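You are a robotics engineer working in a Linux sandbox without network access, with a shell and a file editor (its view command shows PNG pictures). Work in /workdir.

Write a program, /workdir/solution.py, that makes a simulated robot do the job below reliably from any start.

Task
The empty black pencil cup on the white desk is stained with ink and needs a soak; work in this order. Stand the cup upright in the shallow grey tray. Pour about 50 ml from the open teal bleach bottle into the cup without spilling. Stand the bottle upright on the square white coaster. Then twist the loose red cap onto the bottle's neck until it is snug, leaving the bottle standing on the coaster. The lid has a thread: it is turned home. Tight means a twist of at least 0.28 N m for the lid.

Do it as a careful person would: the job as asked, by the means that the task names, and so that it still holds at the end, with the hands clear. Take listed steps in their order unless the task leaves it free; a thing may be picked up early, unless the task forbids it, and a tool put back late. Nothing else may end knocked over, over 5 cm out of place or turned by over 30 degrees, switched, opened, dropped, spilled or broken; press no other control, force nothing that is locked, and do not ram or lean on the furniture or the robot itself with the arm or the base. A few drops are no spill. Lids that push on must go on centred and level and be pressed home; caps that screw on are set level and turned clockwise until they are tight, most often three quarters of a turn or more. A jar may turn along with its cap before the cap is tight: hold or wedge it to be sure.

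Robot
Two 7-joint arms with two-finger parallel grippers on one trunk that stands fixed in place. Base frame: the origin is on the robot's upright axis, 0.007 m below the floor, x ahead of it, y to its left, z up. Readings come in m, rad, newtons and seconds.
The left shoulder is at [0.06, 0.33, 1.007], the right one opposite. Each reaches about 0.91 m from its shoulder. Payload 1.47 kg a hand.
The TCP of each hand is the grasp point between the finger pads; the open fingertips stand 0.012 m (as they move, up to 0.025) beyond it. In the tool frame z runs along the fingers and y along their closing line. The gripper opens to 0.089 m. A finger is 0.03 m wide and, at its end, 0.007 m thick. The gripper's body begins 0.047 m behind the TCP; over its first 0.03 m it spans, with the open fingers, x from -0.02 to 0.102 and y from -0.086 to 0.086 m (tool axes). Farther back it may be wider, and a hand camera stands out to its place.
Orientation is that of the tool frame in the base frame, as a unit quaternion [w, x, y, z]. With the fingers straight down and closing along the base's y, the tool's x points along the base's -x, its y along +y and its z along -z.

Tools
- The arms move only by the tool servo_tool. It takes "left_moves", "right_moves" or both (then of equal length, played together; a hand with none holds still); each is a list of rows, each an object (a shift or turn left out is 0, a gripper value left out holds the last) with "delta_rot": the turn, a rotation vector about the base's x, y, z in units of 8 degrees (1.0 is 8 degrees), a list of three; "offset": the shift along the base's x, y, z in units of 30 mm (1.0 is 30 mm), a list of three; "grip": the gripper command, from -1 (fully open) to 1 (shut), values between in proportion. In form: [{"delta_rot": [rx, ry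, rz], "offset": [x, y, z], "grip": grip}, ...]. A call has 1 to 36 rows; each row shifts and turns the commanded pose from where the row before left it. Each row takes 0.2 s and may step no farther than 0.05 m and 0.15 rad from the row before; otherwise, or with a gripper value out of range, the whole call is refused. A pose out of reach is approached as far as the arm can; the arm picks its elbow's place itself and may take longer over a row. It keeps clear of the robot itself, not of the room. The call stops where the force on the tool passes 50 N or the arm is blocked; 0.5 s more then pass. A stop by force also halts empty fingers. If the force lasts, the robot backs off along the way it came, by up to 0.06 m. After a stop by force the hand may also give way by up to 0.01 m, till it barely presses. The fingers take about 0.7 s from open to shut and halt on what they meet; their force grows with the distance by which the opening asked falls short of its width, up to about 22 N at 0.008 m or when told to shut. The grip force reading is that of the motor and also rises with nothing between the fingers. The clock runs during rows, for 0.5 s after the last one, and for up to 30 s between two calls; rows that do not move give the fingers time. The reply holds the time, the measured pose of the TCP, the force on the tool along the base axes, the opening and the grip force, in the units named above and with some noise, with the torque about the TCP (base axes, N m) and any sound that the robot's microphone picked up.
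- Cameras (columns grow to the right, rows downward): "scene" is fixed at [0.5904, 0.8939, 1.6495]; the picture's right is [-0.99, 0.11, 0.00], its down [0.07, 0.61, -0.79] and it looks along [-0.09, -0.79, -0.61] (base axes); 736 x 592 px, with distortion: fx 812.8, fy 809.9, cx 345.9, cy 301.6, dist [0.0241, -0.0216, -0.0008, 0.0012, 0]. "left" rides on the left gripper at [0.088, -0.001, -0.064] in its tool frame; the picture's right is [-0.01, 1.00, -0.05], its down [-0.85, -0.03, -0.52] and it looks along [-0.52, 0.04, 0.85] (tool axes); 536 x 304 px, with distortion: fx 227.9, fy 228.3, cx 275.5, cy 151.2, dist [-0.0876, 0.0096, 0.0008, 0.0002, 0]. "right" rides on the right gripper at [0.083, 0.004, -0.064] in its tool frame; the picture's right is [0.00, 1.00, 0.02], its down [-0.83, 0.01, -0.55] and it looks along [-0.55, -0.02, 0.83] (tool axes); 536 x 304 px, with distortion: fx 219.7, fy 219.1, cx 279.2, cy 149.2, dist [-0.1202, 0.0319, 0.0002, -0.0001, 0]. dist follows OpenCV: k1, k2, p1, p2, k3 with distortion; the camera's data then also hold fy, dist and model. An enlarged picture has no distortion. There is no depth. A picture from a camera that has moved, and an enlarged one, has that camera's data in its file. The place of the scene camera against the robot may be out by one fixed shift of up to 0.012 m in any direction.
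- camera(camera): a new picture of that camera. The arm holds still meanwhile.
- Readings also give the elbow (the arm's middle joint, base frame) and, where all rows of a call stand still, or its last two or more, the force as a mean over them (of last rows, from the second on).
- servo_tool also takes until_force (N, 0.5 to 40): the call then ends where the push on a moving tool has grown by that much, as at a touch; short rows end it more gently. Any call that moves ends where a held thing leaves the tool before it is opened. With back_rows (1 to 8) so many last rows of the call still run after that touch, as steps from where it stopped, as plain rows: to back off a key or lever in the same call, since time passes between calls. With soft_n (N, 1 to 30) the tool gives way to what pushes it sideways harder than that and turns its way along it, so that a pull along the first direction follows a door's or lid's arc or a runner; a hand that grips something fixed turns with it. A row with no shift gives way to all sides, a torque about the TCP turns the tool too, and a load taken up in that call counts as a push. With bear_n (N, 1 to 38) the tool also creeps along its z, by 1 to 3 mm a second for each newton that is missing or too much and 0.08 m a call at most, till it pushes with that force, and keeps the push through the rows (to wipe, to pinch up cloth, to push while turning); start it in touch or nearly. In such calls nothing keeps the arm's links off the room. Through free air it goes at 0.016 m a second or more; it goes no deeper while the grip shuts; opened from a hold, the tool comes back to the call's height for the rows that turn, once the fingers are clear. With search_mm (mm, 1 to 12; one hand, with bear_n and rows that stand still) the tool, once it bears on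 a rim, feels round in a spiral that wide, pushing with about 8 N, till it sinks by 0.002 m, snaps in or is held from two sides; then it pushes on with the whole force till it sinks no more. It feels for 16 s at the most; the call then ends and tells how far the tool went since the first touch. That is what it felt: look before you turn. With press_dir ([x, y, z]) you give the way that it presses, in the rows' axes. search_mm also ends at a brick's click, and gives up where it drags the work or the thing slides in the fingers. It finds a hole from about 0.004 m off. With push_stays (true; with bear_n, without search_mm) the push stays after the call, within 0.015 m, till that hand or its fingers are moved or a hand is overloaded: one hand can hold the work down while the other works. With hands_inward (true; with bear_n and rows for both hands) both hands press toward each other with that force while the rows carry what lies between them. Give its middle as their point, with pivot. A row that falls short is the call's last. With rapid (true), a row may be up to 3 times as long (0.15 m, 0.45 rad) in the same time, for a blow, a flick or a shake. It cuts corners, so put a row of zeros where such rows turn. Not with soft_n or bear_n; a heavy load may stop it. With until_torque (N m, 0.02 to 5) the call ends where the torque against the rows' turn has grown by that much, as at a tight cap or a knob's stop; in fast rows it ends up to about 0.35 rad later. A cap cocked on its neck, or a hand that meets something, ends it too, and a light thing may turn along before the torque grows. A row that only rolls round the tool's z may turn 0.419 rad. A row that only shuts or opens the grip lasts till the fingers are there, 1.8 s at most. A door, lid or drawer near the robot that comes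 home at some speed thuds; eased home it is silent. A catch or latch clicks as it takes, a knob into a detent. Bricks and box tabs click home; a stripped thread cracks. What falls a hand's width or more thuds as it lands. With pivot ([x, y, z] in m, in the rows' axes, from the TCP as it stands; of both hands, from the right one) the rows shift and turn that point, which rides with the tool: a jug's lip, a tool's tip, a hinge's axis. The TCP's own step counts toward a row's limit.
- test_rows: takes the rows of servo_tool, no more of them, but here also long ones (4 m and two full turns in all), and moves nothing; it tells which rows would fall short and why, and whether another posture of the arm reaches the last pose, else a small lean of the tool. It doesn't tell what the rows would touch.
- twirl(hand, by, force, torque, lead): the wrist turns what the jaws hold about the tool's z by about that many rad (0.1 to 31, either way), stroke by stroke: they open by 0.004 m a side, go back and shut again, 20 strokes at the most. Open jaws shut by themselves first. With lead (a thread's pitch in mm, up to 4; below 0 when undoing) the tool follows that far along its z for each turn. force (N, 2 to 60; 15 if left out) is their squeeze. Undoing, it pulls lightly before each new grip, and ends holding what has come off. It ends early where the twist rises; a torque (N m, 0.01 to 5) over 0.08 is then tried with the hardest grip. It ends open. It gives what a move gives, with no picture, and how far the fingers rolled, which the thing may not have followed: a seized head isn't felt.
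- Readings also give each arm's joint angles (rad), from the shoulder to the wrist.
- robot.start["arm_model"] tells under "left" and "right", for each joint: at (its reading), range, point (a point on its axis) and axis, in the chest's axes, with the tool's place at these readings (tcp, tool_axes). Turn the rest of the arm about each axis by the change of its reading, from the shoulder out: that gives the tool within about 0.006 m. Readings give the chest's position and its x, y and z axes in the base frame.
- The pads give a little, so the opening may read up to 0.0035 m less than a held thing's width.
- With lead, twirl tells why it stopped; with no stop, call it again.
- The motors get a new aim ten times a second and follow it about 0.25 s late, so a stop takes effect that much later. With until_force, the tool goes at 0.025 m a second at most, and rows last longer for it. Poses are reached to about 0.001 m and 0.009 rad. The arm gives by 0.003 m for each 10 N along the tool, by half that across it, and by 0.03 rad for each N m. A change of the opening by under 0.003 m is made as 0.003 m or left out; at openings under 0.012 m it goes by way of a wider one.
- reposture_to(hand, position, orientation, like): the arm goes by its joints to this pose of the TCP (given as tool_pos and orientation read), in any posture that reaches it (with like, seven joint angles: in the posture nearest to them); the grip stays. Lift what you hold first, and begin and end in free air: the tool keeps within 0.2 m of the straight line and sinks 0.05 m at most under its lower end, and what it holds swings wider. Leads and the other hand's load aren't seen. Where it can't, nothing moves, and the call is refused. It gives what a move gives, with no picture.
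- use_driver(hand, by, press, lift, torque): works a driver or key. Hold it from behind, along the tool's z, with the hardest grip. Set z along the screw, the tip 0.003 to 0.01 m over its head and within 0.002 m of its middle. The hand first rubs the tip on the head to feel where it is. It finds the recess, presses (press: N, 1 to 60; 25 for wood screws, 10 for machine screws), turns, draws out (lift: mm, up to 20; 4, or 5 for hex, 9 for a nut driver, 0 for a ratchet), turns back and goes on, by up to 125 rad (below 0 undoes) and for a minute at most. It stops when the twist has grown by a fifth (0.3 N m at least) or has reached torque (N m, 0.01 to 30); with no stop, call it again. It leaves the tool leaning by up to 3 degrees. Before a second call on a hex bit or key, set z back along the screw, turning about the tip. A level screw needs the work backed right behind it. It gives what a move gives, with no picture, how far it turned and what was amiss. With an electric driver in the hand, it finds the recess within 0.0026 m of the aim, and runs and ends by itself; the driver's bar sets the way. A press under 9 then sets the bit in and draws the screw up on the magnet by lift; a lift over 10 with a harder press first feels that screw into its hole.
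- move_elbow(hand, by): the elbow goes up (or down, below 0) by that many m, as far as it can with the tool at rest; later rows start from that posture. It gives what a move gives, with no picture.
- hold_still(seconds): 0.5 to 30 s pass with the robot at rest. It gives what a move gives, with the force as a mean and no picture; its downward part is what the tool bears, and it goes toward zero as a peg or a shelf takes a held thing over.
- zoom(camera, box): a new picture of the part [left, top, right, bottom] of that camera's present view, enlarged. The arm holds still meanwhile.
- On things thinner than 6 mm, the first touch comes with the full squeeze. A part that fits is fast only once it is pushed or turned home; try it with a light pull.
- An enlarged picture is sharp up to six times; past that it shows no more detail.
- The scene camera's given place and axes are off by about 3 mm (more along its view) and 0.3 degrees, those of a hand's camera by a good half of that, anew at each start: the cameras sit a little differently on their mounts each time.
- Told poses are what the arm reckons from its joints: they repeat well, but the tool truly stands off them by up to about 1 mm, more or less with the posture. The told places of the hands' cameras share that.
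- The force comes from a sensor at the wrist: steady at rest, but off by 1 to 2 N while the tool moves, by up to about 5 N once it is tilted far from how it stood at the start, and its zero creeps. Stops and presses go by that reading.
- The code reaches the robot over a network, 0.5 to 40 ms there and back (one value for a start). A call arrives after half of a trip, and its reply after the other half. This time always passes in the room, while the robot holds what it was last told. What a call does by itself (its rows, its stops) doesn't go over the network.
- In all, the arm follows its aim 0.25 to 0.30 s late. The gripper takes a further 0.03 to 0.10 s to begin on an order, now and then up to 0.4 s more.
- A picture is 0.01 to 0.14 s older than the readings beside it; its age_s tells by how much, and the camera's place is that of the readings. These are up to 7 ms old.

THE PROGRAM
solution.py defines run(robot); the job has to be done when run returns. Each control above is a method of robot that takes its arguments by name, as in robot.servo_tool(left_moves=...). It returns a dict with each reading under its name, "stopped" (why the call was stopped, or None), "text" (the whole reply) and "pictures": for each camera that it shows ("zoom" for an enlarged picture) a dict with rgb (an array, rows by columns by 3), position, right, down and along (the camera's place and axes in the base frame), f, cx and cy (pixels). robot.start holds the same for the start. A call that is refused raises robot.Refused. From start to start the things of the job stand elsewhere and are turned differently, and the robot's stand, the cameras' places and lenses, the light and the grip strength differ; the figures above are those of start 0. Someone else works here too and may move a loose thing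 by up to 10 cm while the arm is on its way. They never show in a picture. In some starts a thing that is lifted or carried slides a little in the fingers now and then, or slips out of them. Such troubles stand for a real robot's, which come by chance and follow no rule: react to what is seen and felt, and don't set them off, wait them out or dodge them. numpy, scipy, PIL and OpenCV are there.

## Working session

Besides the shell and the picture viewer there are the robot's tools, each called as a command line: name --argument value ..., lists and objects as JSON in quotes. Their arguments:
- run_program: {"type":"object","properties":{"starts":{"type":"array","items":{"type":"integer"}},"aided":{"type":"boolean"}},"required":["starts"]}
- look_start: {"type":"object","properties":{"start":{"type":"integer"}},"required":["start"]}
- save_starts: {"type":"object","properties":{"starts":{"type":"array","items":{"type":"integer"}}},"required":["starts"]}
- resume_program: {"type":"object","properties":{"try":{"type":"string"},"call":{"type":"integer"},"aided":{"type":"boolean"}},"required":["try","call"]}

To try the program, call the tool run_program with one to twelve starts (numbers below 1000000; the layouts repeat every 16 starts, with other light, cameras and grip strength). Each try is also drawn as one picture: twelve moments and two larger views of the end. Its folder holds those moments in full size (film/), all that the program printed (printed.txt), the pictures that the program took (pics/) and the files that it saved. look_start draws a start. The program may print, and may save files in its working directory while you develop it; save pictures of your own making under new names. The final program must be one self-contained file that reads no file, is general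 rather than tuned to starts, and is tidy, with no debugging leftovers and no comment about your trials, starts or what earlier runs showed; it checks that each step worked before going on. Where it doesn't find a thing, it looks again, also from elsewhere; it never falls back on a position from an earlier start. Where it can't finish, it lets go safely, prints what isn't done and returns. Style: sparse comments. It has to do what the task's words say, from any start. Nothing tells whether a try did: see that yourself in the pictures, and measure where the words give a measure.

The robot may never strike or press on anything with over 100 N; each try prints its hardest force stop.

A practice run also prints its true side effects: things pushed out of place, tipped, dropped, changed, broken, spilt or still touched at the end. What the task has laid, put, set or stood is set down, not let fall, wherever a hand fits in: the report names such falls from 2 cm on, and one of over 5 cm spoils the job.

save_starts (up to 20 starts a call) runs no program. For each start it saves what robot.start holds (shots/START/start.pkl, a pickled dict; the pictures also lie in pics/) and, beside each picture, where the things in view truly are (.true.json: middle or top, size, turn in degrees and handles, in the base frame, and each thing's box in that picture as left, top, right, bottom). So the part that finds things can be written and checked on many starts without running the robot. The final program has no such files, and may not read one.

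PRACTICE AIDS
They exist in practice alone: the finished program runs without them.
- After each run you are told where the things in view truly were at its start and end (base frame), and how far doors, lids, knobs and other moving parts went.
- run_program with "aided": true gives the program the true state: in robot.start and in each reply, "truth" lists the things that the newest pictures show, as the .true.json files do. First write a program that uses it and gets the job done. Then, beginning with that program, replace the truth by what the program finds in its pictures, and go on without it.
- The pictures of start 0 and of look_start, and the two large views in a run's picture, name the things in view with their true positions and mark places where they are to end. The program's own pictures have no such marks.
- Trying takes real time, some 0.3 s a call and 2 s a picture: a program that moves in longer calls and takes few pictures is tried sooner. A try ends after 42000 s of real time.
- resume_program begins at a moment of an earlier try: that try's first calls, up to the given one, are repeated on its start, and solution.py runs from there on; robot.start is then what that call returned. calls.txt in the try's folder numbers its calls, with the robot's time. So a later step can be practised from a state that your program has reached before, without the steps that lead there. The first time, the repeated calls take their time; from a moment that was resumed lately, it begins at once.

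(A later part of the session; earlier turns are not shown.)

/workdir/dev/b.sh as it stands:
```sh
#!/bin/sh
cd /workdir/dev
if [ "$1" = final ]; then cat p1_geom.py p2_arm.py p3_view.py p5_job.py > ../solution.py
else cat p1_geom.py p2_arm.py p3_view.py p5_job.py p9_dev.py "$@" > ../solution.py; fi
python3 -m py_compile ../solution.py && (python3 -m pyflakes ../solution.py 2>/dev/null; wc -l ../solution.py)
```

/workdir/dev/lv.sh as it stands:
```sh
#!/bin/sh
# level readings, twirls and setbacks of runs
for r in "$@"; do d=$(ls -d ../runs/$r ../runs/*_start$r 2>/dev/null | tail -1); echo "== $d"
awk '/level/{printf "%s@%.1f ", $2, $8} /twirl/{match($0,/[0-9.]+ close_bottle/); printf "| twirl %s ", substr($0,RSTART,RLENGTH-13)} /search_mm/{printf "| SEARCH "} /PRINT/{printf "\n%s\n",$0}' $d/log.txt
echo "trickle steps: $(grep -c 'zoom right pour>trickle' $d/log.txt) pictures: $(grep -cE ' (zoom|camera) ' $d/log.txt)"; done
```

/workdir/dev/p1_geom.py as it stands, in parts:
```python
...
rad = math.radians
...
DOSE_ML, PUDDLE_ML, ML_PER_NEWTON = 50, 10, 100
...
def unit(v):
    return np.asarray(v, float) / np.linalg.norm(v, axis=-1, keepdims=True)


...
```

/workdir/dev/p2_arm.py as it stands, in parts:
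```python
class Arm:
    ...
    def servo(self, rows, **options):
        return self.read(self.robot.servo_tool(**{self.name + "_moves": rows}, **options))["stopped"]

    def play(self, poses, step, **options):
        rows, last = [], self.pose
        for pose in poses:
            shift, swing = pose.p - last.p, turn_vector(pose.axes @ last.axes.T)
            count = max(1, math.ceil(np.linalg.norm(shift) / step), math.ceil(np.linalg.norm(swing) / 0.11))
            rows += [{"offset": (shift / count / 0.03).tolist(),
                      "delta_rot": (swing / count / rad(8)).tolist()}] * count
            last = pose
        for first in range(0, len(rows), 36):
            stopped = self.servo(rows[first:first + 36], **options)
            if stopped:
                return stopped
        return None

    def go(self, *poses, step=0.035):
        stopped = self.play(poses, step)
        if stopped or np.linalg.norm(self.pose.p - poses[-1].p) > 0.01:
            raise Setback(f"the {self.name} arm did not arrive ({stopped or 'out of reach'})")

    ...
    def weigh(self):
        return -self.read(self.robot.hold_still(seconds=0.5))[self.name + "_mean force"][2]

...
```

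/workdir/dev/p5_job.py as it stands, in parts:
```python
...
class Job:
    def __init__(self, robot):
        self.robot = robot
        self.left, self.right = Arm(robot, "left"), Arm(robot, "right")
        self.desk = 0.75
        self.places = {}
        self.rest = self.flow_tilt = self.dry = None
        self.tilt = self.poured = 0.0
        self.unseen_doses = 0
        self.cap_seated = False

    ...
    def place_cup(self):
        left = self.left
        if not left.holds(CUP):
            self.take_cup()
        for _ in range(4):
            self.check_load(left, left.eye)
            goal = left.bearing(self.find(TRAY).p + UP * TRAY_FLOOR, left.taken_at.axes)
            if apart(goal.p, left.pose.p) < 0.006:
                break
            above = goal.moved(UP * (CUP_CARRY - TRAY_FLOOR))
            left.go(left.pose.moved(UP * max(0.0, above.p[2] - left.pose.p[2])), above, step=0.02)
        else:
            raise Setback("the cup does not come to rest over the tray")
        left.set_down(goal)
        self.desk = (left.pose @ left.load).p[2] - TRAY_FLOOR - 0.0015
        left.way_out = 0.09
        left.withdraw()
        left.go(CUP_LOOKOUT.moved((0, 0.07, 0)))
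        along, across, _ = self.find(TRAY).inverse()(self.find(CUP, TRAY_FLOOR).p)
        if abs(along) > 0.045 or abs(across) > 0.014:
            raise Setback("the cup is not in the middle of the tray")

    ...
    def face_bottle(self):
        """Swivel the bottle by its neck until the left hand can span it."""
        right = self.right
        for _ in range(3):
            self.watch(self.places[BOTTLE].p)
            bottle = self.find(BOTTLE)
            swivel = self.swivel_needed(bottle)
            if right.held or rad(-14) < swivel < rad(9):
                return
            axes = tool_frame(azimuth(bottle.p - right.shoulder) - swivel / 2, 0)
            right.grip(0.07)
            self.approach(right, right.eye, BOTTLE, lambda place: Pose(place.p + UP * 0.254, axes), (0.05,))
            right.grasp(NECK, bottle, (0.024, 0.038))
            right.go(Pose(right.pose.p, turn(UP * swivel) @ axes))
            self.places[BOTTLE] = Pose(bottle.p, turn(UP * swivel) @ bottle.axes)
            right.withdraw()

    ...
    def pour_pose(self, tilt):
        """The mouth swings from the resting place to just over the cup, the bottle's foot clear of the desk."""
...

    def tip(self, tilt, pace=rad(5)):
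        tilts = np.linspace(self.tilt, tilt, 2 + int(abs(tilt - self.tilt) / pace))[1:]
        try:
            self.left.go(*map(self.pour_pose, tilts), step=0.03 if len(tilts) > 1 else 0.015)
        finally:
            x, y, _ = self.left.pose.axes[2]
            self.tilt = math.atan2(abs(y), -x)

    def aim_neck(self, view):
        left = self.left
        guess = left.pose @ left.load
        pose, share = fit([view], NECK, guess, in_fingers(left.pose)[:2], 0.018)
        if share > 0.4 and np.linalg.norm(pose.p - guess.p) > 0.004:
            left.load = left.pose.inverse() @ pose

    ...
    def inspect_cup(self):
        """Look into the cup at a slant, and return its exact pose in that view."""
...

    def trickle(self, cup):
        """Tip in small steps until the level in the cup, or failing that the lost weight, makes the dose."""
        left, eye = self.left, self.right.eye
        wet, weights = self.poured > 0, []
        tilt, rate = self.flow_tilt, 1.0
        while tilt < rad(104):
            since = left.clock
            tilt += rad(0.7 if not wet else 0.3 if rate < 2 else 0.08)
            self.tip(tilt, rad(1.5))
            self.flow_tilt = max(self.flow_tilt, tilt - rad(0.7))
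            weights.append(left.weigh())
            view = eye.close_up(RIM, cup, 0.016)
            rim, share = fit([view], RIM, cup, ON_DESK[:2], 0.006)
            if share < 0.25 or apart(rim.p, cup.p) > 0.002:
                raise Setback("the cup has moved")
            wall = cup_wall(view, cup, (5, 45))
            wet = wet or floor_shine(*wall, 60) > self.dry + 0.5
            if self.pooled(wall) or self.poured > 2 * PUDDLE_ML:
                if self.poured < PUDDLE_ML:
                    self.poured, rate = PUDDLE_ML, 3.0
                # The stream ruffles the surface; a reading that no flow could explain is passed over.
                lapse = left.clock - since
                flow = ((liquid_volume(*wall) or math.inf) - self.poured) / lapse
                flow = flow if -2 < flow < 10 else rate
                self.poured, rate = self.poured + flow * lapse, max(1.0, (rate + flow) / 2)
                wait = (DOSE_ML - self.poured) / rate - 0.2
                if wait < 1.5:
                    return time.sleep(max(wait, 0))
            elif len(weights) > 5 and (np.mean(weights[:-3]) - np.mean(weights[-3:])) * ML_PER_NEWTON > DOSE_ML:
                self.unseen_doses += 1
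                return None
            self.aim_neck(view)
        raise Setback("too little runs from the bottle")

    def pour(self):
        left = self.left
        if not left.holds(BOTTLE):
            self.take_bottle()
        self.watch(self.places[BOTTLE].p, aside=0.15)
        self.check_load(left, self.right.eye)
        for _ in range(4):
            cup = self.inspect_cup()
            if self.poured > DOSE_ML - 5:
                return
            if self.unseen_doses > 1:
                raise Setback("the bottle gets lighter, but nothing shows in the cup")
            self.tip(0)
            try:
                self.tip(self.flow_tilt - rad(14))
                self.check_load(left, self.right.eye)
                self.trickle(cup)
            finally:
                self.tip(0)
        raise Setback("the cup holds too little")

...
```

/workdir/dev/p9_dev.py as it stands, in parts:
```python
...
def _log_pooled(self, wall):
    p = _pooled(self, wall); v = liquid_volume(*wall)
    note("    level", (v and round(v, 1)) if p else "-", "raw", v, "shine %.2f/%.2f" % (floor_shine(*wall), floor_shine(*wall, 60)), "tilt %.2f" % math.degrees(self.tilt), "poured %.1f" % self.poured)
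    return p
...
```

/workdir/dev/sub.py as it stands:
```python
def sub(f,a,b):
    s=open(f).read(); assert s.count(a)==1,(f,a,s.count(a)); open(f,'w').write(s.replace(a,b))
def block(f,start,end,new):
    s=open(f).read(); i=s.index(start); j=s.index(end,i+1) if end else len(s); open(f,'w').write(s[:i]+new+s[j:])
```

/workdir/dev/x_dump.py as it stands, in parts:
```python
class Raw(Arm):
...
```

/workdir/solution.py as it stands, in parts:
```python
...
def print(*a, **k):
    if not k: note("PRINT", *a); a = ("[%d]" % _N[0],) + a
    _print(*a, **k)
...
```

```bash
cd /workdir/dev; ./lv.sh 10 11 13 14 15 16 17 19 22 | sed -E 's/(-@[0-9.]+ ){3}//'; sed -n '/^24 /,/^36 /p' ../runs/026_start22/log.txt | cut -c1-170
```

```text
== ../runs/026_start10
-@88.9 -@89.6 -@90.4 -@90.4 -@91.2 -@91.4 -@91.9 -@91.7 11.2@92.0 13.0@92.6 23.3@92.8 24.2@92.8 39.1@93.0 38.2@93.0 43.8@93.0 57.7@93.3 54.9@0.3 | SEARCH | twirl 4.59 | twirl 0.017 
PRINT Done; the cup holds about 55 ml.
trickle steps: 18 pictures: 79
== ../runs/026_start11
-@86.7 -@86.8 -@87.8 -@88.7 -@88.7 -@90.0 -@90.0 -@90.5 10@90.5 -@91.0 30.7@91.6 27.0@91.6 55.9@91.6 40.0@91.6 65.2@92.2 63.3@0.2 | SEARCH | twirl 4.677 | twirl 0.017 
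PRINT Done; the cup holds about 63 ml.
trickle steps: 17 pictures: 75
== ../runs/026_start13
-@88.4 -@89.1 -@89.6 -@90.3 -@91.1 -@91.1 -@91.4 -@91.4 10@92.2 14.9@92.3 20.5@92.3 14.0@92.3 35.4@92.4 35.4@92.8 39.1@92.3 46.6@93.4 65.2@0.1 | SEARCH | twirl 4.573 | twirl 0.017 
PRINT Done; the cup holds about 65 ml.
trickle steps: 18 pictures: 86
== ../runs/026_start14
-@88.4 -@88.8 -@89.8 -@90.0 -@91.1 -@91.2 10@91.8 21.4@92.0 32.6@92.0 12.1@91.8 56.8@0.3 | SEARCH | twirl 4.59 | twirl 0.017 
PRINT Done; the cup holds about 57 ml.
trickle steps: 12 pictures: 70
== ../runs/026_start15
-@88.5 -@89.6 -@89.9 -@90.9 -@91.4 -@91.9 -@92.1 23.3@92.3 24.2@92.3 24.2@92.5 36.3@92.7 54.9@93.3 37.3@0.1 43.8@92.7 45.6@92.6 54.0@93.2 51.2@0.0 | SEARCH | twirl 4.416 | twirl 0.017 
PRINT Done; the cup holds about 51 ml.
trickle steps: 17 pictures: 81
== ../runs/026_start16
-@88.2 -@88.4 -@89.5 -@90.2 -@90.9 -@91.4 -@91.4 None@91.7 10@92.0 34.5@91.9 14.9@91.9 27.0@0.1 28.9@91.9 30.7@91.9 30.7@91.9 39.1@92.3 41.0@92.8 26.1@93.1 57.7@93.0 58.7@0.1 | SEARCH | twirl 4.677 | twirl 0.017 
PRINT Done; the cup holds about 59 ml.
trickle steps: 20 pictures: 90
== ../runs/026_start17
-@87.4 -@88.6 -@89.2 -@89.8 -@90.2 -@91.0 -@91.0 None@91.2 27.9@91.7 None@91.7 28.9@91.7 37.3@0.0 40.0@91.1 41.9@91.4 45.6@91.9 55.9@92.1 54.0@0.1 | SEARCH | twirl 4.59 | twirl 0.017 
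PRINT Done; the cup holds about 54 ml.
trickle steps: 17 pictures: 82
== ../runs/026_start19
-@89.6 -@90.0 -@90.9 -@91.4 -@91.8 -@91.8 20.5@91.8 13.0@92.3 23.3@92.3 14.9@92.2 25.1@0.0 23.3@92.1 25.1@92.1 32.6@93.0 -@92.8 45.6@92.3 44.7@0.4 44.7@91.8 45.6@92.9 49.4@92.8 49.4@0.5 | twirl 4.59 | twirl 0.017 
PRINT Done; the cup holds about 49 ml.
trickle steps: 20 pictures: 87
== ../runs/026_start22

PRINT Setback: the left arm did not arrive (stopped in row 7 (left hand): the held thing left the tool; the commanded pose is now the measured one).
-@89.2 -@90.1 -@91.0 -@90.7 -@91.4 -@91.5 -@92.0 -@92.0 10@92.6 10@92.9 12.1@92.9 29.8@93.5 37.3@93.5 27.9@93.8 48.4@0.2 | SEARCH | twirl 4.416 | twirl 0.017 
PRINT Done; the cup holds about 48 ml.
trickle steps: 16 pictures: 78
24 31.9   left=1 [0.8135, 0.093, 0.8524] open 0.0064 F [-0.27, 0.4, -0.01]   place_cup>take_cup
25 33.6   left=7 [0.7598, 0.0874, 0.8882] open 0.0 F [-0.3, 0.1, -0.1] STOP stopped in row 7 (left hand): the held thing left the tool; the commanded pose is now the meas
      TRUE moved pencil cup [0.798, 0.068, 0.796] -92.0 0
PRINT Setback: the left arm did not arrive (stopped in row 7 (left hand): the held thing left the tool; the commanded pose is now the measured one).
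26 34.6  hold_still seconds=0.5 [0.7598, 0.0875, 0.8883] open 0.0 F [-0.11, 0.37, -0.06]   recover
27 35.6  hold_still seconds=0.5 [0.7598, 0.0875, 0.8882] open 0.0 F [-0.12, 0.34, 0.0]   recover
28 36.8   left=1 [0.7598, 0.0875, 0.8882] open 0.022 F [-0.1, 0.35, 0.01]   recover
29 38.9   left=7 [0.6609, 0.0657, 0.9521] open 0.022 F [-0.1, 0.2, -0.3]   recover
30 39.8   right=1 [0.5972, -0.1995, 1.154] open 0.0888 F [0.4, -0.1, 0.1]   place_cup>take_cup>watch
31  zoom right place_cup>take_cup>find>look
    fit#36 tray share 0.92 [0.6164 0.0024 0.7488] yaw 84 tilt 0.0 d [-0.1  0.2 -0.7] ERR [-2.6  1.4  0.8] yaw -0 tilt 0.0/0
32 42.5   left=10 [0.4994, 0.2595, 1.1497] open 0.022 F [-0.1, 0.1, -0.7]   place_cup>take_cup
33  zoom left place_cup>take_cup>look
    fit#39 cup share 0.40 [0.7979 0.0654 0.7498] yaw 10 tilt 0.0 d [-29.8  10.4   0.3] ERR [-0.1 -2.6  1.3] yaw -0 tilt 0.0/0
    fit#40 cup share 0.25 [0.8243 0.0573 0.7495] yaw 10 tilt 0.0 d [-3.3  2.3 -0. ] ERR [ 26.3 -10.7   1. ] yaw -0 tilt 0.0/0
34  camera left place_cup>take_cup>look
    fit#42 cup share 0.79 [0.7916 0.067  0.7472] yaw 2 tilt 0.0 d [-1.  -3.  -2.3] ERR [-6.4 -1.  -1.3] yaw -0 tilt 0.0/0
    fit#45 cup share 0.40 [0.8167 0.0575 0.7491] yaw -0 tilt 0.0 d [-35.9  17.5  -0.4] ERR [ 18.7 -10.5   0.6] yaw 0 tilt 0.0/0
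35  zoom left place_cup>take_cup>look
    fit#46 cup share 0.71 [0.792  0.0676 0.7471] yaw 4 tilt 0.0 d [ 0.4  0.6 -0.1] ERR [-6.  -0.4 -1.4] yaw 0 tilt 0.0/0
36 43.6   right=1 [0.5651, -0.1896, 1.1547] open 0.0888 F [0.4, 0.0, 0.6]   place_cup>take_cup>watch
```

```bash
cd /workdir/dev && grep -nE "pour>check_load|pour>tip" ../runs/026_start13/log.txt | cut -c1-140; sed -n 85,87p ../runs/026_start13/calls.txt | cut -c1-300; sed -n '1,9p' x_dump.py > x_raw.py; cat > x_roll.py <<'E'
def run(robot):
    L = Raw(robot, "left")
    def tilt():
        x, y, _ = L.pose.axes[2]; return math.degrees(math.atan2(abs(y), -x))
    z = L.pose.axes[:, 2].copy(); z[2] = 0; z = unit(z)
    mouth = -0.128 * L.pose.axes[:, 0]
    def series(name, n, f):
        t0 = tilt(); j0 = np.array(L.joints); p0 = L.pose.p; out = []
        for k in range(n):
            f(); out.append("%.2f" % (tilt() - t0))
            if k < 5: print("   ", np.round((np.array(L.joints) - j0) * 1e3).astype(int).tolist(), np.round((L.pose.p - p0) * 1e3, 1).tolist())
        print(name, "from %.1f" % t0, " ".join(out))
    row = lambda d: [{"delta_rot": (-z * d / 8).tolist()}]
    series("still", 3, lambda: L.weigh())
    series("zero", 6, lambda: L.servo([{}]))
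    series("roll.15", 14, lambda: L.servo(row(0.15)))
    series("back2", 1, lambda: L.servo(row(-2)))
    series("pivot.15", 14, lambda: L.servo(row(0.15), pivot=mouth.tolist()))
    series("back2", 1, lambda: L.servo(row(-2), pivot=mouth.tolist()))
    series("slow.3", 8, lambda: L.servo(row(0.06) * 5, pivot=mouth.tolist()))
E
cat p1_geom.py p2_arm.py x_raw.py x_roll.py > ../solution.py
```

```text
119:71  zoom right pour>check_load
127:75 87.7   left=2 [0.6315, -0.0331, 0.9092] open 0.0672 F [-1.9, -1.7, -8.8]   pour>tip
129:76 91.3   left=15 [0.6044, 0.0013, 0.866] open 0.0672 F [-1.8, -1.5, -8.8]   pour>tip
131:77  zoom right pour>check_load
241:132 132.4   left=19 [0.6282, -0.034, 0.9072] open 0.0672 F [-1.7, -1.5, -8.2]   pour>tip
85 98.9 s hold_still
86 98.9 s zoom
87 99.8 s servo_tool
```

resume_program --try "026_start13" --call 77

```text
start 13: the program ran to its end; ended at 136 s after 48 calls; force stops 0; side effects: bleach bottle tipped; bleach bottle is still touched; picture: runs/027_start13/film.png
truly, at the start (base frame, m): pencil cup middle [0.807, 0.194, 0.796], turned -103.0 degrees; stone tray middle [0.627, 0.136, 0.758], turned -87.0 degrees; bleach bottle middle [0.645, -0.054, 0.88], turned 72.0 degrees; transfer coaster middle [0.667, -0.168, 0.752], turned 108.0 degrees
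truly, at the end (base frame, m): pencil cup middle [0.626, 0.138, 0.8], turned -104.0 degrees; stone tray middle [0.627, 0.136, 0.758], turned -87.0 degrees; bleach bottle middle [0.606, -0.004, 0.87], turned -8.0 degrees; transfer coaster middle [0.667, -0.168, 0.752], turned 108.0 degrees; cd player stop button middle [0.746, -0.013, 0.852], slid to -0.0 (shut 0.0, open 0.003); cd player skip button middle [0.748, 0.071, 0.852], slid to -0.0 (shut 0.0, open 0.003); cd player play button middle [0.749, 0.097, 0.852], slid to -0.0 (shut 0.0, open 0.003); cd player middle [0.816, 0.035, 0.805], turned -91.0 degrees; cd player lid middle [0.83, 0.035, 0.879], turned to -0.0 degrees (shut 0.0, open 85.0); lid middle [0.779, -0.123, 0.762], turned -125.0 degrees; book middle [0.648, -0.064, 0.604], turned -91.0 degrees; desk drawer middle [0.693, 0.216, 0.637], slid to 0.0 (shut 0.0, open 0.3); desk lamp middle [0.779, 0.261, 0.908], turned -91.0 degrees; desk lamp power switch middle [0.725, 0.307, 0.783], turned to -0.0 degrees (shut 0.0, open 50.0); book middle [0.715, -0.322, 0.782], turned -73.0 degrees; book middle [0.708, -0.334, 0.766], turned -83.0 degrees
truly, parts that move: cd player stop button slides from 0 (shut) to 3 (open) mm: -0 at the start, -0 to -0 on the way, -0 at the end; cd player skip button slides from 0 (shut) to 3 (open) mm: -0 at the start, -0 to -0 on the way, -0 at the end; cd player lid turns from 0 (shut) to 85 (open) degrees: -0 at the start, -0 to -0 on the way, -0 at the end; cd player play button slides from 0 (shut) to 3 (open) mm: -0 at the start, -0 to -0 on the way, -0 at the end; desk lamp power switch turns from 0 (shut) to 50 (open) degrees: -0 at the start, -0 to -0 on the way, -0 at the end; desk drawer slides from 0 (shut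) to 300 (open) mm: 0 at the start, 0 to 0 on the way, 0 at the end; soap dispenser pump slides from 0 (shut) to 13 (open) mm: -0 at the start, -0 to -0 on the way, -0 at the end
    [0, 0, 0, 0, 0, 0, 0] [-0.1, 0.0, -0.1]
    [0, 0, 0, 0, 0, 0, 0] [-0.1, 0.0, -0.1]
    [0, 0, 0, 0, 0, 0, 0] [-0.1, 0.0, -0.1]
still from 72.4 0.00 0.00 0.00
    [0, 0, 0, 0, 0, 0, 0] [0.0, 0.0, 0.0]
    [0, 0, 0, 0, 0, 0, 0] [0.0, 0.0, 0.0]
    [0, 0, 0, 0, 0, 0, 0] [0.0, 0.0, 0.0]
    [0, 0, 0, 0, 0, 0, 0] [0.0, 0.0, 0.0]
    [0, 0, 0, 0, 0, 0, 0] [0.0, 0.0, 0.0]
zero from 72.4 0.00 0.00 0.00 0.00 0.00 0.00
    [0, 0, 0, 0, 0, 0, 0] [0.0, 0.0, 0.0]
    [0, 0, 0, 0, 0, 0, 0] [0.0, 0.0, 0.0]
    [0, 0, 0, 0, 0, 0, 0] [0.0, 0.0, 0.0]
    [-2, 2, 2, 0, -2, 0, 13] [-0.2, 0.1, -0.5]
    [-2, 2, 2, 0, -2, 0, 13] [-0.2, 0.1, -0.5]
roll.15 from 72.4 0.00 0.00 0.00 0.82 0.82 0.82 0.82 0.82 1.20 1.26 1.63 1.57 1.57 1.57
    [5, -3, -5, 0, 3, -4, -23] [0.0, 0.2, 0.3]
back2 from 73.9 -1.51
    [0, 0, 0, 0, 0, 0, 2] [-0.1, -0.1, 0.0]
    [0, 0, 0, 0, 0, 0, 2] [0.0, -0.1, 0.0]
    [0, 0, 0, 0, 0, 0, 2] [0.0, -0.1, 0.0]
    [0, -2, 3, -2, 4, 0, 7] [-0.1, -1.4, 1.6]
    [0, 2, 1, -4, 0, 2, 5] [0.3, -0.9, 0.9]
pivot.15 from 72.4 0.00 0.00 0.00 0.52 0.45 0.86 0.86 0.86 1.34 1.27 1.27 1.67 1.73 2.09
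    [10, 7, -14, -4, -3, 1, -26] [0.7, 1.3, -4.7]
back2 from 74.5 -2.03
    [2, 2, 0, 0, 0, 4, 0] [0.0, 0.1, 0.1]
    [-2, -3, 5, 4, 2, 2, 12] [-0.9, 0.1, 1.4]
    [-2, -3, 5, 4, 2, 2, 12] [-0.9, 0.1, 1.4]
    [-2, -3, 5, 4, 3, 2, 12] [-0.9, 0.1, 1.4]
    [-5, -3, 9, 4, 3, 2, 24] [-0.8, -0.8, 3.1]
slow.3 from 72.5 0.05 0.82 0.82 0.82 1.69 1.69 2.14 2.16
```

```bash
cd /workdir/dev && python3 - <<'E'
from sub import *
sub('x_roll.py','if k < 5: print','if k < 0: print')
block('x_roll.py','    row = lambda',None,'''    row = lambda d, h=0: [{"delta_rot": (-z * d / 8).tolist(), "offset": [0, 0, h / 30]}]
    s = [1]
    def alt(d, h):
        s[0] *= -1; L.servo(row(d, h * s[0]), pivot=mouth.tolist())
    back = lambda: series("back", 1, lambda: L.servo(row(-1.8, 3) + row(0, -3), pivot=mouth.tolist()))
    back()
    series("alt2", 12, lambda: alt(0.15, 2)); back()
    series("alt3", 12, lambda: alt(0.15, 3)); back()
    series("updown2", 12, lambda: L.servo(row(0.15, 2) + row(0, -2), pivot=mouth.tolist())); back()
    series("updown3", 12, lambda: L.servo(row(0.15, 3) + row(0, -3), pivot=mouth.tolist())); back()
''')
E
cat p1_geom.py p2_arm.py x_raw.py x_roll.py > ../solution.py
```

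```text
(no output)
```

resume_program --try "026_start13" --call 77

```text
start 13: the program ran to its end; ended at 141 s after 54 calls; force stops 0; side effects: bleach bottle tipped; bleach bottle is still touched; picture: runs/028_start13/film.png
truly, at the start (base frame, m): pencil cup middle [0.807, 0.194, 0.796], turned -103.0 degrees; stone tray middle [0.627, 0.136, 0.758], turned -87.0 degrees; bleach bottle middle [0.645, -0.054, 0.88], turned 72.0 degrees; transfer coaster middle [0.667, -0.168, 0.752], turned 108.0 degrees
truly, at the end (base frame, m): pencil cup middle [0.626, 0.138, 0.8], turned -104.0 degrees; stone tray middle [0.627, 0.136, 0.758], turned -87.0 degrees; bleach bottle middle [0.607, -0.001, 0.861], turned -8.0 degrees; transfer coaster middle [0.667, -0.168, 0.752], turned 108.0 degrees; cd player stop button middle [0.746, -0.013, 0.852], slid to -0.0 (shut 0.0, open 0.003); cd player skip button middle [0.748, 0.071, 0.852], slid to -0.0 (shut 0.0, open 0.003); cd player play button middle [0.749, 0.097, 0.852], slid to -0.0 (shut 0.0, open 0.003); cd player middle [0.816, 0.035, 0.805], turned -91.0 degrees; cd player lid middle [0.83, 0.035, 0.879], turned to -0.0 degrees (shut 0.0, open 85.0); lid middle [0.779, -0.123, 0.762], turned -125.0 degrees; desk drawer middle [0.693, 0.216, 0.637], slid to 0.0 (shut 0.0, open 0.3); desk lamp middle [0.779, 0.261, 0.908], turned -91.0 degrees; desk lamp power switch middle [0.725, 0.307, 0.783], turned to -0.0 degrees (shut 0.0, open 50.0); book middle [0.715, -0.322, 0.782], turned -73.0 degrees; book middle [0.708, -0.334, 0.766], turned -83.0 degrees; book middle [0.639, -0.35, 0.752], turned -75.0 degrees
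truly, parts that move: cd player stop button slides from 0 (shut) to 3 (open) mm: -0 at the start, -0 to -0 on the way, -0 at the end; cd player skip button slides from 0 (shut) to 3 (open) mm: -0 at the start, -0 to -0 on the way, -0 at the end; cd player play button slides from 0 (shut) to 3 (open) mm: -0 at the start, -0 to -0 on the way, -0 at the end; cd player lid turns from 0 (shut) to 85 (open) degrees: -0 at the start, -0 to -0 on the way, -0 at the end; desk drawer slides from 0 (shut) to 300 (open) mm: 0 at the start, 0 to 0 on the way, 0 at the end; desk lamp power switch turns from 0 (shut) to 50 (open) degrees: -0 at the start, -0 to -0 on the way, -0 at the end
back from 72.4 -1.93
alt2 from 70.4 0.00 0.20 0.41 0.42 0.30 1.01 0.78 1.32 1.32 1.59 1.69 1.69
back from 72.1 -1.57
alt3 from 70.5 0.00 0.00 0.00 0.47 0.47 0.77 0.77 0.88 1.17 1.17 1.17 1.75
back from 72.3 -1.96
updown2 from 70.3 0.11 0.11 0.56 0.91 0.91 0.91 0.91 1.22 1.22 1.33 1.78 2.14
back from 72.5 -1.96
updown3 from 70.5 0.00 0.00 0.41 0.41 0.41 0.87 0.75 0.86 1.27 1.27 1.27 1.73
back from 72.2 -1.80
```

```bash
cd /workdir/dev && python3 - <<'E'
from sub import *
sub('p2_arm.py','''    def play(self, poses, step, **options):
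        rows, last = [], self.pose
''','''    def play(self, poses, step, start=None, **options):
        rows, last = [], start or self.pose
''')
sub('p2_arm.py','''    def go(self, *poses, step=0.035):
        stopped = self.play(poses, step)
''','''    def go(self, *poses, step=0.035, start=None):
        stopped = self.play(poses, step, start)
''')
block('p5_job.py','    def tip(self','    def aim_neck','''    def tip(self, tilt, pace=rad(5)):
        x, y, _ = self.left.pose.axes[2]
        now = math.atan2(abs(y), -x)
        tilts = np.linspace(now, tilt, 2 + int(abs(tilt - now) / pace))[1:]
        self.left.go(*map(self.pour_pose, tilts), step=0.03 if len(tilts) > 1 else 0.015)

''')
block('p5_job.py','    def trickle','            weights.append','''    def trickle(self, cup, goal):
        """Tip in small steps until the level in the cup reaches goal, or the bottle is a whole dose lighter."""
        left, eye = self.left, self.right.eye
        wet, weights = self.poured > 0, []
        tilt, rate = self.flow_tilt, 1.0
        self.tip(tilt, rad(1.5))
        aim = self.pour_pose(tilt)
        while tilt < rad(104):
            tilt += rad(0.7 if not wet else 0.25 if rate < 1.5 else 0.03)
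            # The joints stick over such short steps, so each counts from the last aim, not from the reading.
            since, last_aim, aim = left.clock, aim, self.pour_pose(tilt)
            left.go(aim, step=0.005, start=last_aim)
            self.flow_tilt = max(self.flow_tilt, tilt - rad(0.5))
''')
sub('p5_job.py','wait = (DOSE_ML - self.poured)','wait = (goal - self.poured)')
sub('p5_job.py','self.trickle(cup)','self.trickle(cup, 0.72 * DOSE_ML + 0.3 * self.poured)')
sub('p5_job.py','DOSE_ML - 5','DOSE_ML - 4')
sub('p5_job.py','''        for _ in range(4):
            cup = self.inspect_cup()''','''        for _ in range(6):
            cup = self.inspect_cup()''')
sub('p5_job.py','self.tilt = self.poured = 0.0','self.poured = 0.0')
sub('p5_job.py','- swivel / 2, 0)','- swivel / 2, rad(18))')
sub('p5_job.py','UP * 0.254','UP * 0.255')
sub('p9_dev.py','math.degrees(self.tilt)','math.degrees(math.atan2(abs(self.left.pose.axes[2, 1]), -self.left.pose.axes[2, 0]))')
E
./b.sh
for r in ../runs/02[236]_*; do echo $r $(grep -A1 "check_load" $r/log.txt | grep "fit#" | sed -E 's/.*fit#[0-9]+ (\w+) share ([0-9.]+).* d \[([^]]*)\].*/\1 \2 \3/' | awk '{d=sqrt($3*$3+$4*$4+$5*$5); printf "%s:%s/%.0f ", substr($1,1,2), $2, d}'); done
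```

```text
1085 ../solution.py
../runs/022_start2 cu:0.67/4 cu:0.72/1 bo:0.60/3 bo:0.63/4 bo:0.61/5 bo:0.61/2 ca:0.81/2 ca:0.92/0
../runs/022_start5 cu:0.56/3 cu:0.76/3 bo:0.58/3 bo:0.54/2 bo:0.53/3 bo:0.57/4 bo:0.54/3 ca:0.92/5 ca:0.96/1
../runs/023_start4 cu:0.73/2 cu:0.65/0 bo:0.58/5 bo:0.59/6 bo:0.56/16 bo:0.56/4 ca:0.87/2 ca:0.89/1
../runs/023_start7 cu:0.62/2 cu:0.69/1 bo:0.55/3 bo:0.66/5 bo:0.51/7 bo:0.52/2 ca:0.89/3 ca:0.86/1
../runs/023_start8 cu:0.62/3 cu:0.72/3 bo:0.56/5 bo:0.64/6 bo:0.63/4 bo:0.54/12 bo:0.49/1 ca:0.85/2 ca:0.90/1
../runs/023_start9 cu:0.75/4 cu:0.58/2 bo:0.55/17 bo:0.53/2 bo:0.58/3 bo:0.60/0 ca:0.94/0 ca:0.88/0
../runs/026_start10 cu:0.38/6 cu:0.73/2 bo:0.59/2 bo:0.65/5 bo:0.53/9 bo:0.59/1 ca:0.95/3 ca:0.94/2
../runs/026_start11 cu:0.62/4 cu:0.65/1 bo:0.56/4 bo:0.61/3 bo:0.52/4 bo:0.55/3 ca:0.99/1 ca:0.93/1
../runs/026_start12 cu:0.66/3 cu:0.74/4
../runs/026_start13 cu:0.68/2 cu:0.66/0 bo:0.64/2 bo:0.66/2 bo:0.63/4 bo:0.62/2 ca:0.86/4 ca:0.90/1
../runs/026_start14 cu:0.69/2 cu:0.73/1 bo:0.64/2 bo:0.61/2 bo:0.67/7 bo:0.61/2 ca:0.86/4 ca:0.93/1
../runs/026_start15 cu:0.67/3 cu:0.67/3 bo:0.68/7 bo:0.59/3 bo:0.60/1 bo:0.65/9 bo:0.61/3 ca:0.95/2 ca:0.94/1
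../runs/026_start16 cu:0.77/2 cu:0.66/0 bo:0.56/4 bo:0.62/3 bo:0.68/1 bo:0.47/5 bo:0.50/3 ca:0.93/2 ca:0.91/0
../runs/026_start17 cu:0.60/2 cu:0.60/2 bo:0.61/2 bo:0.57/1 bo:0.59/3 bo:0.38/8 bo:0.58/1 ca:0.96/1 ca:0.88/1
../runs/026_start19 cu:0.71/4 cu:0.50/0 bo:0.64/2 bo:0.56/3 bo:0.58/1 bo:0.59/0 bo:0.60/7 bo:0.55/1 ca:0.82/4 ca:0.90/1
../runs/026_start22 cu:0.65/4 cu:0.64/3 bo:0.73/3 bo:0.69/3 bo:0.72/9 bo:0.78/1 ca:0.92/3 ca:0.91/1
```

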